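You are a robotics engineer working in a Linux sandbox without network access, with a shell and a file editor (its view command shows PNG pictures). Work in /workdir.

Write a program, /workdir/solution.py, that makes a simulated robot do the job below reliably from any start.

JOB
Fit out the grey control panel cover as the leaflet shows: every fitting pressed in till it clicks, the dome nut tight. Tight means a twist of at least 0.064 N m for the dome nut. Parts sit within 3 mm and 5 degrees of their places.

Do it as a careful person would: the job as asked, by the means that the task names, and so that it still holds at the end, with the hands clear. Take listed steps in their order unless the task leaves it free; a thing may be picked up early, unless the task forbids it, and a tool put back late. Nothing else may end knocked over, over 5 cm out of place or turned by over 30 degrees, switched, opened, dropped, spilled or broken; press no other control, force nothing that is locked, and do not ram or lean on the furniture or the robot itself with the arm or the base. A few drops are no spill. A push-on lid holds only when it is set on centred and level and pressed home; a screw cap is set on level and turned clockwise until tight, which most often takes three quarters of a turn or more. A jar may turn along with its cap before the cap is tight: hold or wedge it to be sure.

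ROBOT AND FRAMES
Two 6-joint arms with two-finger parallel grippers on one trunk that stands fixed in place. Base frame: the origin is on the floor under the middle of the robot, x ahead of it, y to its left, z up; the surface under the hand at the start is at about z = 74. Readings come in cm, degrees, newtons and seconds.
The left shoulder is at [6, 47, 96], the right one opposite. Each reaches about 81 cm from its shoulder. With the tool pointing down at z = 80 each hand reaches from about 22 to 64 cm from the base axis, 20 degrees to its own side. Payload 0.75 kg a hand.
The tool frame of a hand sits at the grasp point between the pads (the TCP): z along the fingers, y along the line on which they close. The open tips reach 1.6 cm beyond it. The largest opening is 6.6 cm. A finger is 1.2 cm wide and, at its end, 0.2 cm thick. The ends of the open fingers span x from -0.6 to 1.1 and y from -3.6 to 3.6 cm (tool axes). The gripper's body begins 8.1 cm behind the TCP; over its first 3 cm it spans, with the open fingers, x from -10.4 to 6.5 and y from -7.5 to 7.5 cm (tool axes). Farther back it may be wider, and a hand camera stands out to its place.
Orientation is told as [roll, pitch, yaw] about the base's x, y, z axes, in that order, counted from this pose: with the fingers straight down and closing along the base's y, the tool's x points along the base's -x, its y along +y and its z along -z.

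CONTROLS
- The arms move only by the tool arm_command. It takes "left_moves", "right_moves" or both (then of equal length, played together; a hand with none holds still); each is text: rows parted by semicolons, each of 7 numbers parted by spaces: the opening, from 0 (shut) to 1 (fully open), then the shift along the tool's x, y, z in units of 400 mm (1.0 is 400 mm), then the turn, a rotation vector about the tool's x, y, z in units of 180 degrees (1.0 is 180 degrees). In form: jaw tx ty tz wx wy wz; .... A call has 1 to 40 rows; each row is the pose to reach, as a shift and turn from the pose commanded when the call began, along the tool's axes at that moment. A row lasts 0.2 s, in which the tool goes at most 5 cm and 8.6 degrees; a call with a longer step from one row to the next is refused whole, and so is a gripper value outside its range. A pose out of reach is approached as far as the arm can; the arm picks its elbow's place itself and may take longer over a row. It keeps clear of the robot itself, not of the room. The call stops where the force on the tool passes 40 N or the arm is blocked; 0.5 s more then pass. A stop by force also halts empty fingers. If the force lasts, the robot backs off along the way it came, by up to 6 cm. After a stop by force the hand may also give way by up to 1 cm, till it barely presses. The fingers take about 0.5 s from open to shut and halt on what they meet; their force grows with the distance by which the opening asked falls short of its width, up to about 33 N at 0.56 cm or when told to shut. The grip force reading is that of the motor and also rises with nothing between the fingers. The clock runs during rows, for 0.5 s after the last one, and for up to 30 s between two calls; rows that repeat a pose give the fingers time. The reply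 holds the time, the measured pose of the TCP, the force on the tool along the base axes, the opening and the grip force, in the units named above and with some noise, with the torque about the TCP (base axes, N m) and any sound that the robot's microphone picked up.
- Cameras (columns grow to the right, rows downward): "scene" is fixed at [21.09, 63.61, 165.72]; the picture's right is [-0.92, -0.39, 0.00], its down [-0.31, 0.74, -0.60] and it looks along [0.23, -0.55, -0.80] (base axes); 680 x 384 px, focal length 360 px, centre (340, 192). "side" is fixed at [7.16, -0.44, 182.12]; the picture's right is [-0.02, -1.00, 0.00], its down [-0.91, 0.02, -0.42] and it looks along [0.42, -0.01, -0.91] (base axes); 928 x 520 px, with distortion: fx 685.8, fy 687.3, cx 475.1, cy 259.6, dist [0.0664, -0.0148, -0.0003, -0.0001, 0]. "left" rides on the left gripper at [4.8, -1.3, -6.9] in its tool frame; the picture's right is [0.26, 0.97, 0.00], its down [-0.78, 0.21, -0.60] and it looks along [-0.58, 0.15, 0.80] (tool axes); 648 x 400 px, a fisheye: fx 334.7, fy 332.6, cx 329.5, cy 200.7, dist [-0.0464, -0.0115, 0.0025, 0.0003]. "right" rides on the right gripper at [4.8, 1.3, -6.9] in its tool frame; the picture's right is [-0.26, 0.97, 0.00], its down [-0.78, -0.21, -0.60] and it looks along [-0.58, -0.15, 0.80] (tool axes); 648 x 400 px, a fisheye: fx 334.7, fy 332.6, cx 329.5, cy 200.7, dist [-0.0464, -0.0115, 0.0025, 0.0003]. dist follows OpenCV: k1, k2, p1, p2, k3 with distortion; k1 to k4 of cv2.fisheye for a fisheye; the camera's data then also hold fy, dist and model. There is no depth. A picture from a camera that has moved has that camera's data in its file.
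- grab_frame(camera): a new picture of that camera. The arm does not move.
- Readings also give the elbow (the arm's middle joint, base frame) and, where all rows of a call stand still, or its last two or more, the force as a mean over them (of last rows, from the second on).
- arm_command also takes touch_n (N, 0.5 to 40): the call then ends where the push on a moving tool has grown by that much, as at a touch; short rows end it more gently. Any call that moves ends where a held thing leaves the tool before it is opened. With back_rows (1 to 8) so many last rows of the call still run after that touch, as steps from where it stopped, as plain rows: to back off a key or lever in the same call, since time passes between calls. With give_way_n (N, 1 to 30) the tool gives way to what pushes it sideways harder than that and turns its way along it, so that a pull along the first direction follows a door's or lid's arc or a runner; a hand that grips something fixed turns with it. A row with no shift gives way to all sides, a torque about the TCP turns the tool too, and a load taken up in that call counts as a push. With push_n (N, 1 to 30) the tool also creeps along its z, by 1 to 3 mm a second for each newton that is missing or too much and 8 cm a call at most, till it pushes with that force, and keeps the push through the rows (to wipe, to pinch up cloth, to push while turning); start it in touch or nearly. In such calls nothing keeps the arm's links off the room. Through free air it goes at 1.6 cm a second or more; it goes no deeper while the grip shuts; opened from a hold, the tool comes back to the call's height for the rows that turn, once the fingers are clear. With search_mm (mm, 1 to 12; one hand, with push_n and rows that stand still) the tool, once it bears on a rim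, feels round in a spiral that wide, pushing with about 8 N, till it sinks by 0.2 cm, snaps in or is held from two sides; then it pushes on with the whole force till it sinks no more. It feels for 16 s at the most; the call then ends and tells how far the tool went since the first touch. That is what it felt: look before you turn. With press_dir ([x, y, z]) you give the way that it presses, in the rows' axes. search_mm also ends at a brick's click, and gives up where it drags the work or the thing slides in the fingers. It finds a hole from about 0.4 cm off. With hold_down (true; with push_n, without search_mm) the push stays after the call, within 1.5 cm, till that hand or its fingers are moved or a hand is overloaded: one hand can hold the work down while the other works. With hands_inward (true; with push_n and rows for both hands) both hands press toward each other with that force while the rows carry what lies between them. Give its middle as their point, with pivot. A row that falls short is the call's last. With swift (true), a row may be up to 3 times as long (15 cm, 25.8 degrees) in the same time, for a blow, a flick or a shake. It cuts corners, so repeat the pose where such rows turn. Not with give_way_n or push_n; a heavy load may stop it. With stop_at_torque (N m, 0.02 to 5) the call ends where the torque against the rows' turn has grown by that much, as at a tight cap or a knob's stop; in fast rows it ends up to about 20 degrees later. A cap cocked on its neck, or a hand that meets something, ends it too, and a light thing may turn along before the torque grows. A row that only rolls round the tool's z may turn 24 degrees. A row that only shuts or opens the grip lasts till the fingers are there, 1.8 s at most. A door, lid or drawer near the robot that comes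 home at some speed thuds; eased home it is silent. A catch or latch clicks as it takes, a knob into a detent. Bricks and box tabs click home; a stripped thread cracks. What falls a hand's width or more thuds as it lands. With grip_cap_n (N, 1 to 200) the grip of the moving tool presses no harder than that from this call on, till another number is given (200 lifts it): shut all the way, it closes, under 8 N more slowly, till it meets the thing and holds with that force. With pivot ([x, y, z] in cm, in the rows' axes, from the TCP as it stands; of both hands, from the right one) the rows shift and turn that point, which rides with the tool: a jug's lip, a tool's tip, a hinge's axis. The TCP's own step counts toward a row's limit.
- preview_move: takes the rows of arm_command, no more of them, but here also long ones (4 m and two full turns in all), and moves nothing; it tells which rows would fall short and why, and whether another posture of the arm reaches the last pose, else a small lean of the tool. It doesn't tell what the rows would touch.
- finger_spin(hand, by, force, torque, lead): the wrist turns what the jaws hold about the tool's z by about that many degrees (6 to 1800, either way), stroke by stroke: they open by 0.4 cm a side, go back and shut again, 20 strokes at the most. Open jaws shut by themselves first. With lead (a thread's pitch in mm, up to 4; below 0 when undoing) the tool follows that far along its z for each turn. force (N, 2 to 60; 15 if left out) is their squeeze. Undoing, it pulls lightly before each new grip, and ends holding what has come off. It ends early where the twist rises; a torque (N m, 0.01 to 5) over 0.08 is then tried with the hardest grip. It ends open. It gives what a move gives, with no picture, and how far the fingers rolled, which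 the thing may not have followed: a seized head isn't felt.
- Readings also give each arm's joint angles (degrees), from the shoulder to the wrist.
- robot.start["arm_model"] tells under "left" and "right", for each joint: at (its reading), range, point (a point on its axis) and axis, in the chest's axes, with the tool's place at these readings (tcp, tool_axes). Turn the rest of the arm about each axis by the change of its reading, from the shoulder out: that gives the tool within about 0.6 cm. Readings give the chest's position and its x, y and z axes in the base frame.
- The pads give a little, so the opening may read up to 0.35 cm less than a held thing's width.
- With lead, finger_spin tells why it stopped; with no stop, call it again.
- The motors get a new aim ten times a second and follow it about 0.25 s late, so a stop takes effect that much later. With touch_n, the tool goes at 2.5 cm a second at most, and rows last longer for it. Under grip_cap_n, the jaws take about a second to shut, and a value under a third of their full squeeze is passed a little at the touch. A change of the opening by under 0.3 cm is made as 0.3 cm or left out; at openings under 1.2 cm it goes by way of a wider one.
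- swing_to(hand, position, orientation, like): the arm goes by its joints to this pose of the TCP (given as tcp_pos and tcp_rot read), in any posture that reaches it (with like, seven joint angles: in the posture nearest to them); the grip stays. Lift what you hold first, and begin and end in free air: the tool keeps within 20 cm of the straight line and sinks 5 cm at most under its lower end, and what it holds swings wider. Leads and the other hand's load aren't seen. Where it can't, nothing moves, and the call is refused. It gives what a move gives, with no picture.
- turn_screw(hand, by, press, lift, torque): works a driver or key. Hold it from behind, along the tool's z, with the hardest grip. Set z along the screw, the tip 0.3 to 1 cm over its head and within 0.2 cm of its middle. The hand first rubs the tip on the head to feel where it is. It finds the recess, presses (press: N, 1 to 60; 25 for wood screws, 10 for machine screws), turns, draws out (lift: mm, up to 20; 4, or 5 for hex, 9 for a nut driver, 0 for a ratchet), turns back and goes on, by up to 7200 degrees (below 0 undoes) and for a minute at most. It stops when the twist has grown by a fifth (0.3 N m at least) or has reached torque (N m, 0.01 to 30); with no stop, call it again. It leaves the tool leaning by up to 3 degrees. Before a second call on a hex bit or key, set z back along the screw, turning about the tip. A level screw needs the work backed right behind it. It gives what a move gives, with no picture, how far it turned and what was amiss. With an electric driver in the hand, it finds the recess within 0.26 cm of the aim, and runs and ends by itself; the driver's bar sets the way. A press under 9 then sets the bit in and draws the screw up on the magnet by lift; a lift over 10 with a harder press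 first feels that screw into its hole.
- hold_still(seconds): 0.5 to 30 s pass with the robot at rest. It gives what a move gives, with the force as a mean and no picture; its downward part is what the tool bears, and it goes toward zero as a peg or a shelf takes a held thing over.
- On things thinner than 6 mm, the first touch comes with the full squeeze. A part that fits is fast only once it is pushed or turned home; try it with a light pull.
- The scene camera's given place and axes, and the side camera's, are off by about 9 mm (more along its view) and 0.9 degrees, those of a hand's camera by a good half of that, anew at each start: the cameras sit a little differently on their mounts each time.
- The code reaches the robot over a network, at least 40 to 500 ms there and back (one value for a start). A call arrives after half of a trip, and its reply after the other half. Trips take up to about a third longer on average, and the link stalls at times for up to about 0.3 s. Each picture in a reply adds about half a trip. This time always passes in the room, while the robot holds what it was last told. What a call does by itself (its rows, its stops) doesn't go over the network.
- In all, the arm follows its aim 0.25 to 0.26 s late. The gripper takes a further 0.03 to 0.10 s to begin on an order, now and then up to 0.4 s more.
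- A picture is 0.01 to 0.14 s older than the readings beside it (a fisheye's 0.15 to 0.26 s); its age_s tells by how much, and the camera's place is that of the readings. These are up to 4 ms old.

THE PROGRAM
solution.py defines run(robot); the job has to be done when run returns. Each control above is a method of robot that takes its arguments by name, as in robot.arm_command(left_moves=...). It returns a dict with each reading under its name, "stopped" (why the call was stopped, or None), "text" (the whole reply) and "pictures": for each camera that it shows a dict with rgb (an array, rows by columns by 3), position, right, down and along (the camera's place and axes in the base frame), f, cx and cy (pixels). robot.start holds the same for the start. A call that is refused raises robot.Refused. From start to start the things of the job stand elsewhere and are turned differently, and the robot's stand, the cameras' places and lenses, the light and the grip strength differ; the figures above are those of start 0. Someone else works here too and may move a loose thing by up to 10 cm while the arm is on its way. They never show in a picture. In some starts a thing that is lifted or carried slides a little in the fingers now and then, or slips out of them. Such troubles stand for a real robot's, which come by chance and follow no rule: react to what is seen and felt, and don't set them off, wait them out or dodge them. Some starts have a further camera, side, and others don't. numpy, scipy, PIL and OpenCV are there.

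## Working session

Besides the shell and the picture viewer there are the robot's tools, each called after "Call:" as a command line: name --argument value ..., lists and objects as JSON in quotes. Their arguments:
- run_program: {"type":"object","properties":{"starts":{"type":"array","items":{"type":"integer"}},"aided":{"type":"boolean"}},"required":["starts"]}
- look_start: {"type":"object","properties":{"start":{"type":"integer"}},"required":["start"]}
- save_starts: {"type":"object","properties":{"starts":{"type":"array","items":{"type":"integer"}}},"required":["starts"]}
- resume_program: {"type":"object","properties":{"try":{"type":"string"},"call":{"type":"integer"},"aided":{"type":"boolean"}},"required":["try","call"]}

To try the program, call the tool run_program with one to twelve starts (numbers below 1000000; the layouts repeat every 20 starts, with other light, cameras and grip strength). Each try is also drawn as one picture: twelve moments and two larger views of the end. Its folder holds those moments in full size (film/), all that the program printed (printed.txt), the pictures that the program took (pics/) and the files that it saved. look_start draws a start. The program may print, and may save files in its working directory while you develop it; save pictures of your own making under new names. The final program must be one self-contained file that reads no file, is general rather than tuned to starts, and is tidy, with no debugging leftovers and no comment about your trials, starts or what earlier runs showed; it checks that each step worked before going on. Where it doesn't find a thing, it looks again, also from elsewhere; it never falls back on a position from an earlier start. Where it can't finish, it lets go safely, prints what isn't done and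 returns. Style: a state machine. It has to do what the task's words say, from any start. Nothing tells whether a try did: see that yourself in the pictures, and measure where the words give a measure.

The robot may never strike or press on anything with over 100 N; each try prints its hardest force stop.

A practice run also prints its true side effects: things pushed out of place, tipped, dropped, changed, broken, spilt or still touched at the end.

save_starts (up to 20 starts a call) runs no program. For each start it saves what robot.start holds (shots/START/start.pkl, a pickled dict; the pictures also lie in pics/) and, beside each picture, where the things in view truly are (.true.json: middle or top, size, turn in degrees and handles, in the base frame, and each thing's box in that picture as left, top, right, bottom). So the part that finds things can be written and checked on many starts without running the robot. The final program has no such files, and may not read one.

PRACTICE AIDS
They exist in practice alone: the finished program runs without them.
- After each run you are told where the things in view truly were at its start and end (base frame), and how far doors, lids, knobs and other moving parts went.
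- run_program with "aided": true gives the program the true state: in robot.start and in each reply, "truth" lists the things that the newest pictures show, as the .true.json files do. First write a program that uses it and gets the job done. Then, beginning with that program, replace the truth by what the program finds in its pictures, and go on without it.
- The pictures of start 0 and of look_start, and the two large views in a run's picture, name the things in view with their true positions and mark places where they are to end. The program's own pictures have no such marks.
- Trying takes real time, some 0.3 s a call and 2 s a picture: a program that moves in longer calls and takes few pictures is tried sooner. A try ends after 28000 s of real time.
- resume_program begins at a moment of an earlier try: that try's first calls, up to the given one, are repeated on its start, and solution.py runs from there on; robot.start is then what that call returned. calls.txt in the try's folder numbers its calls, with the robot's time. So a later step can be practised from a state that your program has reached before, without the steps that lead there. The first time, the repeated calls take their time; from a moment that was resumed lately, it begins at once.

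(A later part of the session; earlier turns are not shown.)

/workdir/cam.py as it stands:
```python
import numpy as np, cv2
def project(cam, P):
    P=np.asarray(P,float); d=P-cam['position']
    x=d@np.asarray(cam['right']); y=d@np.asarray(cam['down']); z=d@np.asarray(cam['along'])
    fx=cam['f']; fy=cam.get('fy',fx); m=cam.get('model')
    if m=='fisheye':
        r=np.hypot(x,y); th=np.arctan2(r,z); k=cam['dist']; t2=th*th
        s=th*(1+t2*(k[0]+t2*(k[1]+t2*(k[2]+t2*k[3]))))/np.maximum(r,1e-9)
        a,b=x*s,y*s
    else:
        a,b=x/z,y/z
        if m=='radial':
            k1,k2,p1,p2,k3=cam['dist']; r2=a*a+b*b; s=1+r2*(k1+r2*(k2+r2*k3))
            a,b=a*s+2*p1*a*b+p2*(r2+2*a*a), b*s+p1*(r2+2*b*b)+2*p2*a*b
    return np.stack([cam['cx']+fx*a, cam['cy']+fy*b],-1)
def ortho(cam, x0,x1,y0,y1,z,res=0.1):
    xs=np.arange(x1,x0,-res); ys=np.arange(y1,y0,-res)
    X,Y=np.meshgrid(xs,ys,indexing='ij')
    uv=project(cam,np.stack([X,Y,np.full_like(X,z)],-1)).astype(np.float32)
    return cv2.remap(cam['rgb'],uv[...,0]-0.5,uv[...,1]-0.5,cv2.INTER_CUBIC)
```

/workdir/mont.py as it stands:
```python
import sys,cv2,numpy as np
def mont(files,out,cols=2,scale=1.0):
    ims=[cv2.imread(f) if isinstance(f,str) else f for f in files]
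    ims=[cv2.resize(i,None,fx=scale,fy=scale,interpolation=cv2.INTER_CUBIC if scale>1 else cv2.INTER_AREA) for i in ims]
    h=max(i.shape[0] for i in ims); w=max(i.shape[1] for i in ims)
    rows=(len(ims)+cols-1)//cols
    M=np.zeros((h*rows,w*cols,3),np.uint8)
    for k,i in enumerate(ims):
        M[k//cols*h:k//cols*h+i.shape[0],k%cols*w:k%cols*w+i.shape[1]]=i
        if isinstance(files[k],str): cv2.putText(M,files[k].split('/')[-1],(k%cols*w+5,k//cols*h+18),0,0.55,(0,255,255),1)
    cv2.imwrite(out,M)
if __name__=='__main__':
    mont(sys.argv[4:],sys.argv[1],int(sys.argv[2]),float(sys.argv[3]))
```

View /workdir/v/m1.png

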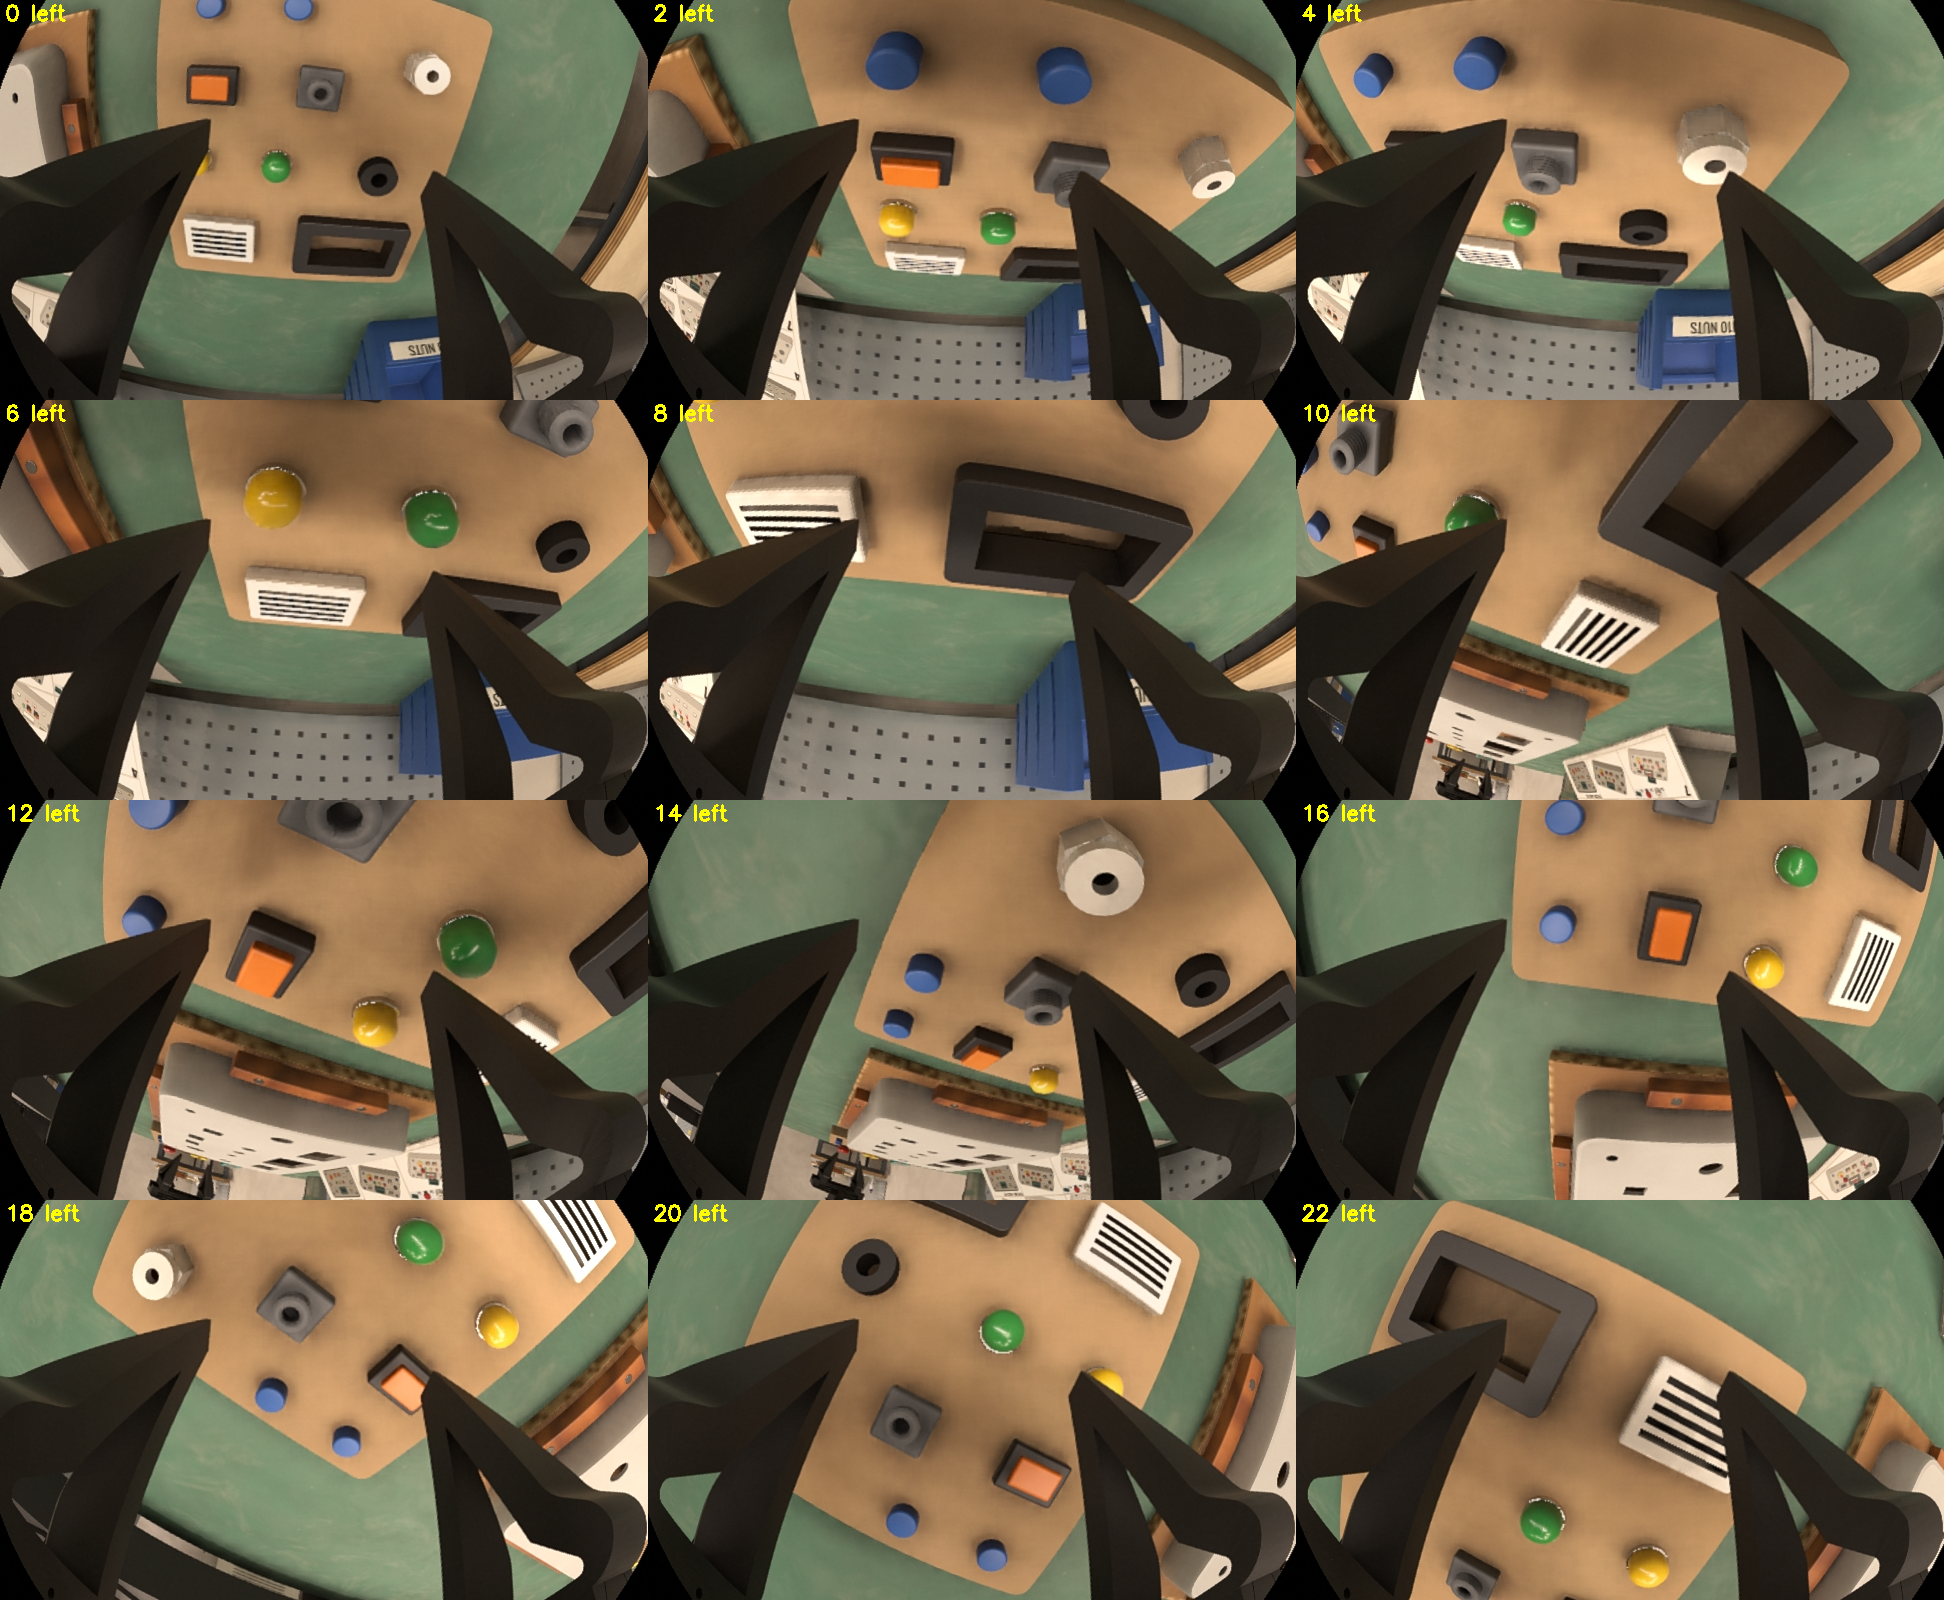

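View /workdir/v/m3.png

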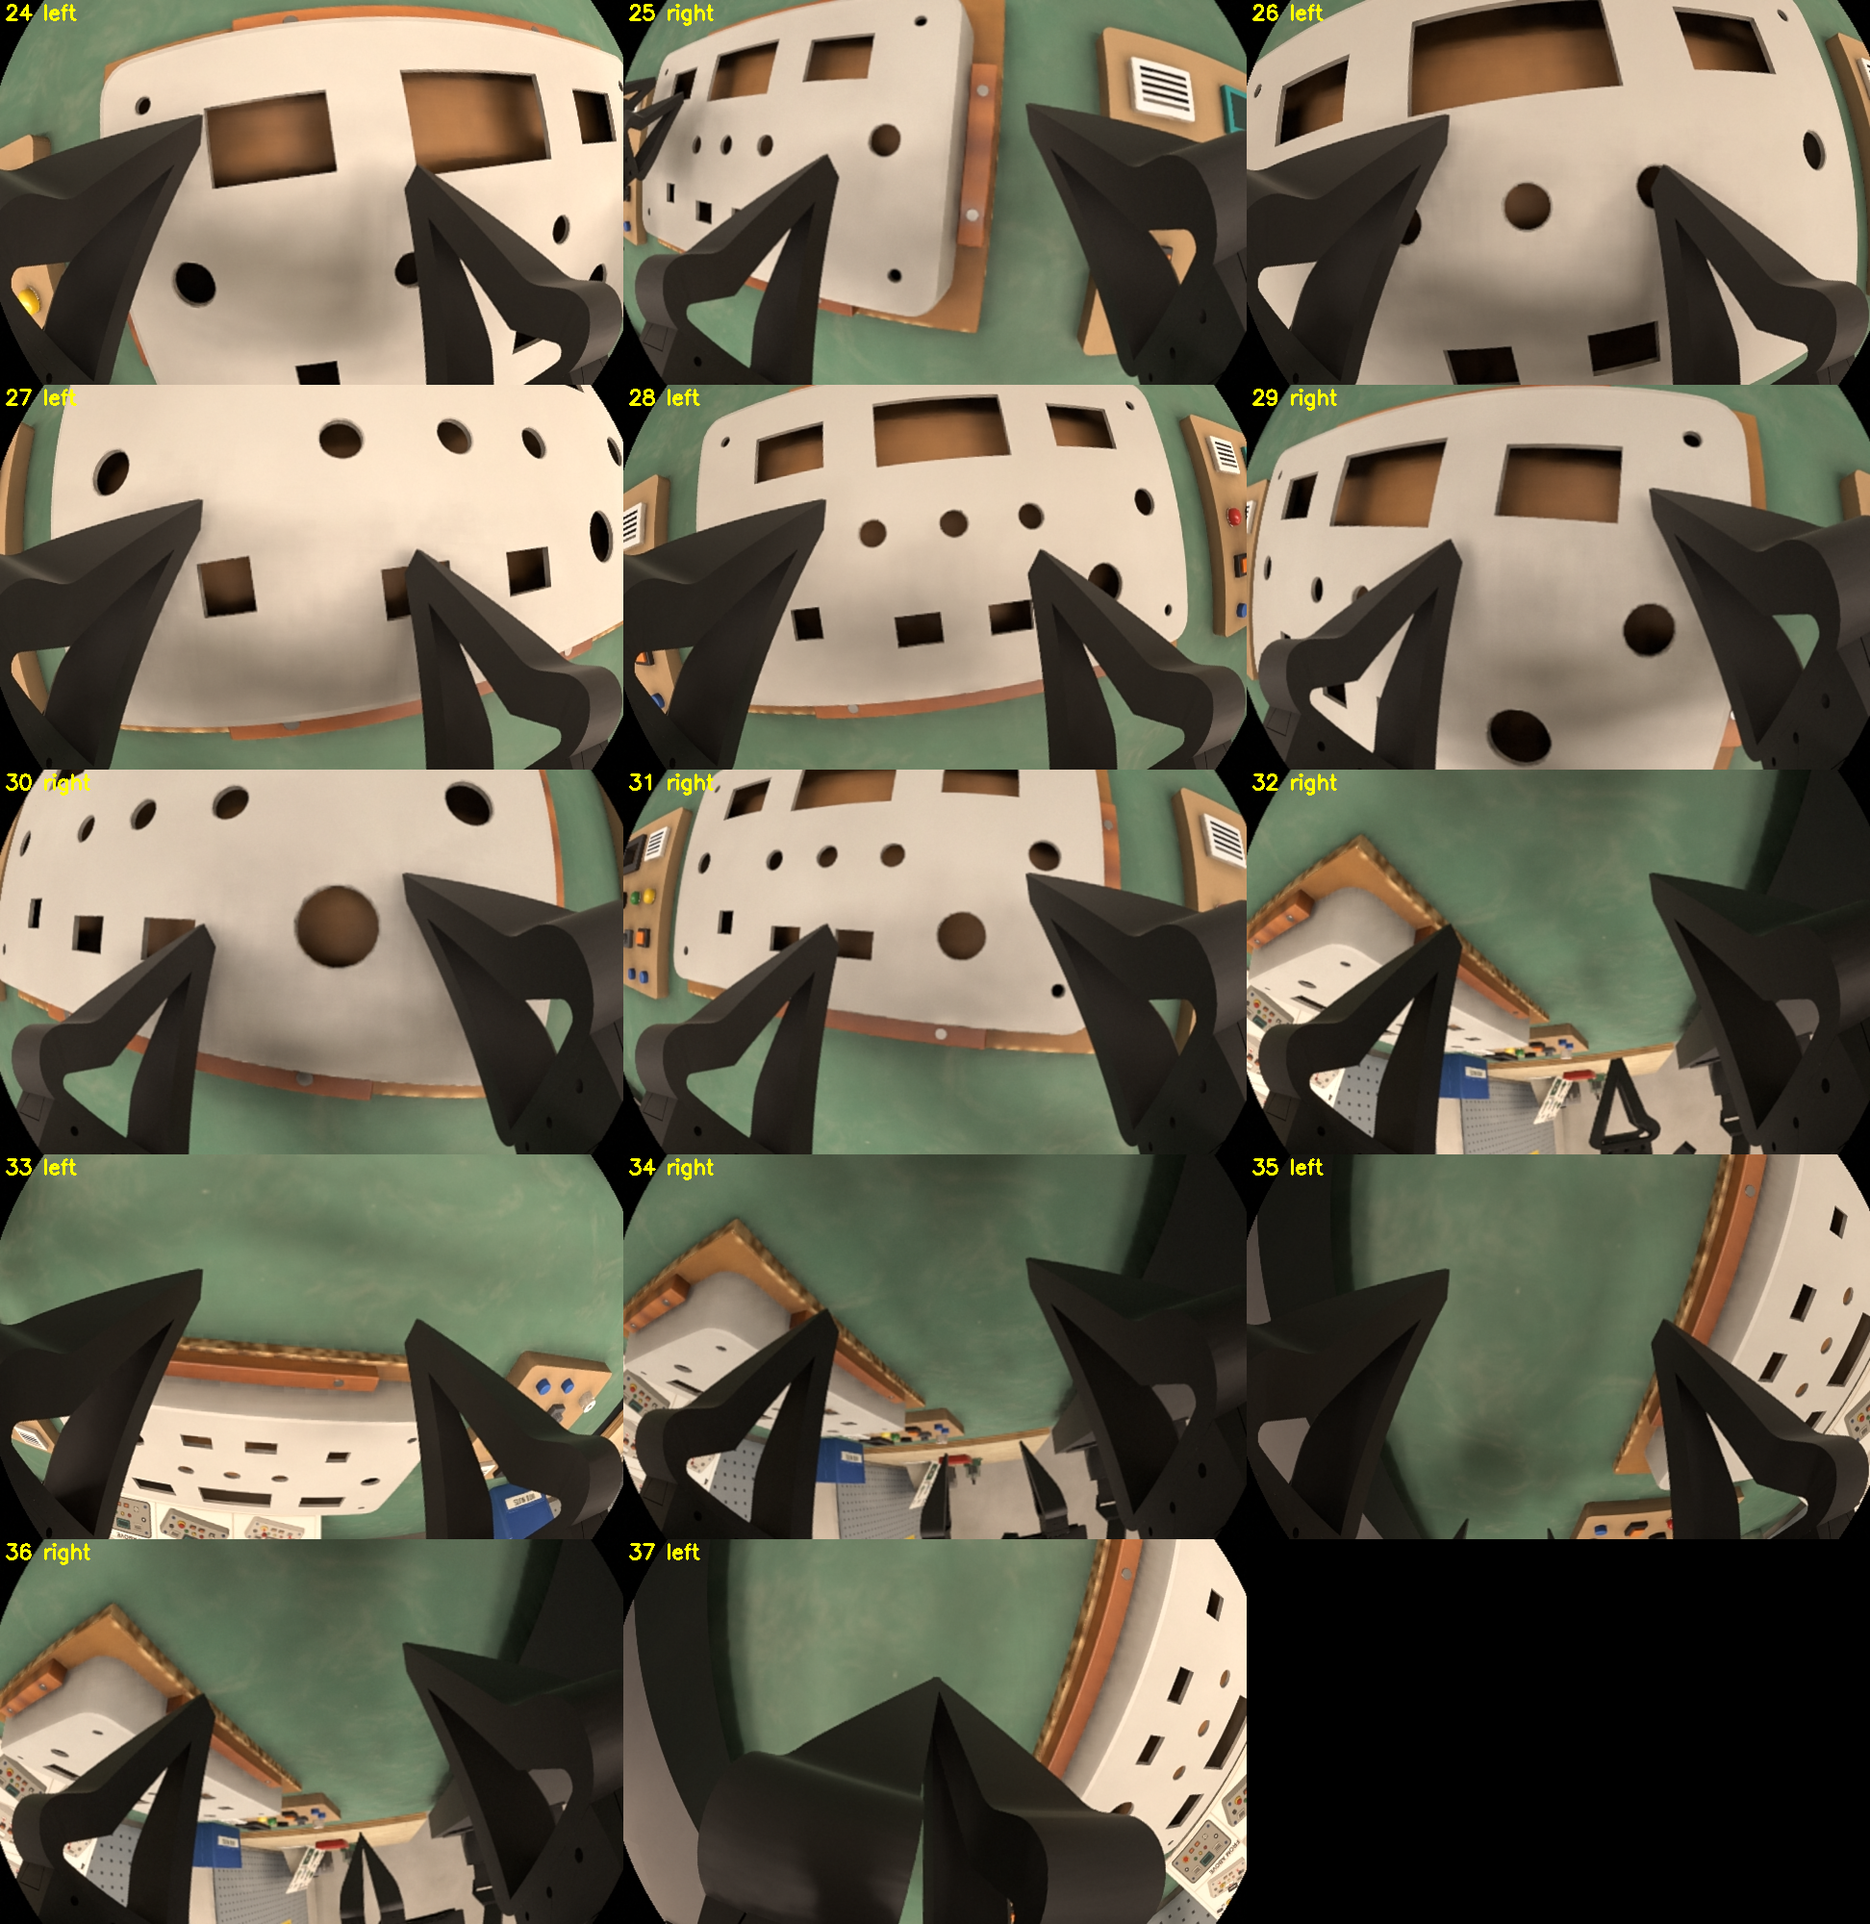

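```bash
cd /workdir; python3 -c "
from dev import *
import cv2
from mont import mont
from cam import project
L=pickle.load(open('runs/005_start0/log.pkl','rb'))
G=[e for e in L if e[0]=='grab']
def crop(k,P,w=90):
    e=G[k]; c=e[2]['pictures'][e[1]]; u,v=project(c,P)
    im=cv2.getRectSubPix(c['rgb'][:,:,::-1].copy(),(2*w,2*w),(float(u),float(v)))
    im=cv2.resize(im,(360,360),interpolation=cv2.INTER_CUBIC); im=(255*(im/255.)**0.7).astype(np.uint8); cv2.putText(im,str(k),(5,20),0,0.7,(0,255,255),2); return im
stop=(44.5,-39.8,77); disp=(59.5,-37.5,76.5); nut=(43,48.5,77)
ims=[crop(5,stop),crop(15,stop),crop(3,stop),crop(9,disp,120),crop(11,disp,120),crop(4,nut,70),crop(14,nut,70),crop(4,(45.7,42,77),70),crop(6,(51.4,40,77),60),crop(2,(46,35.5,77),60)]
mont(ims,'v/m1.png',5,1.0)
"
```

```text
(no output)
```

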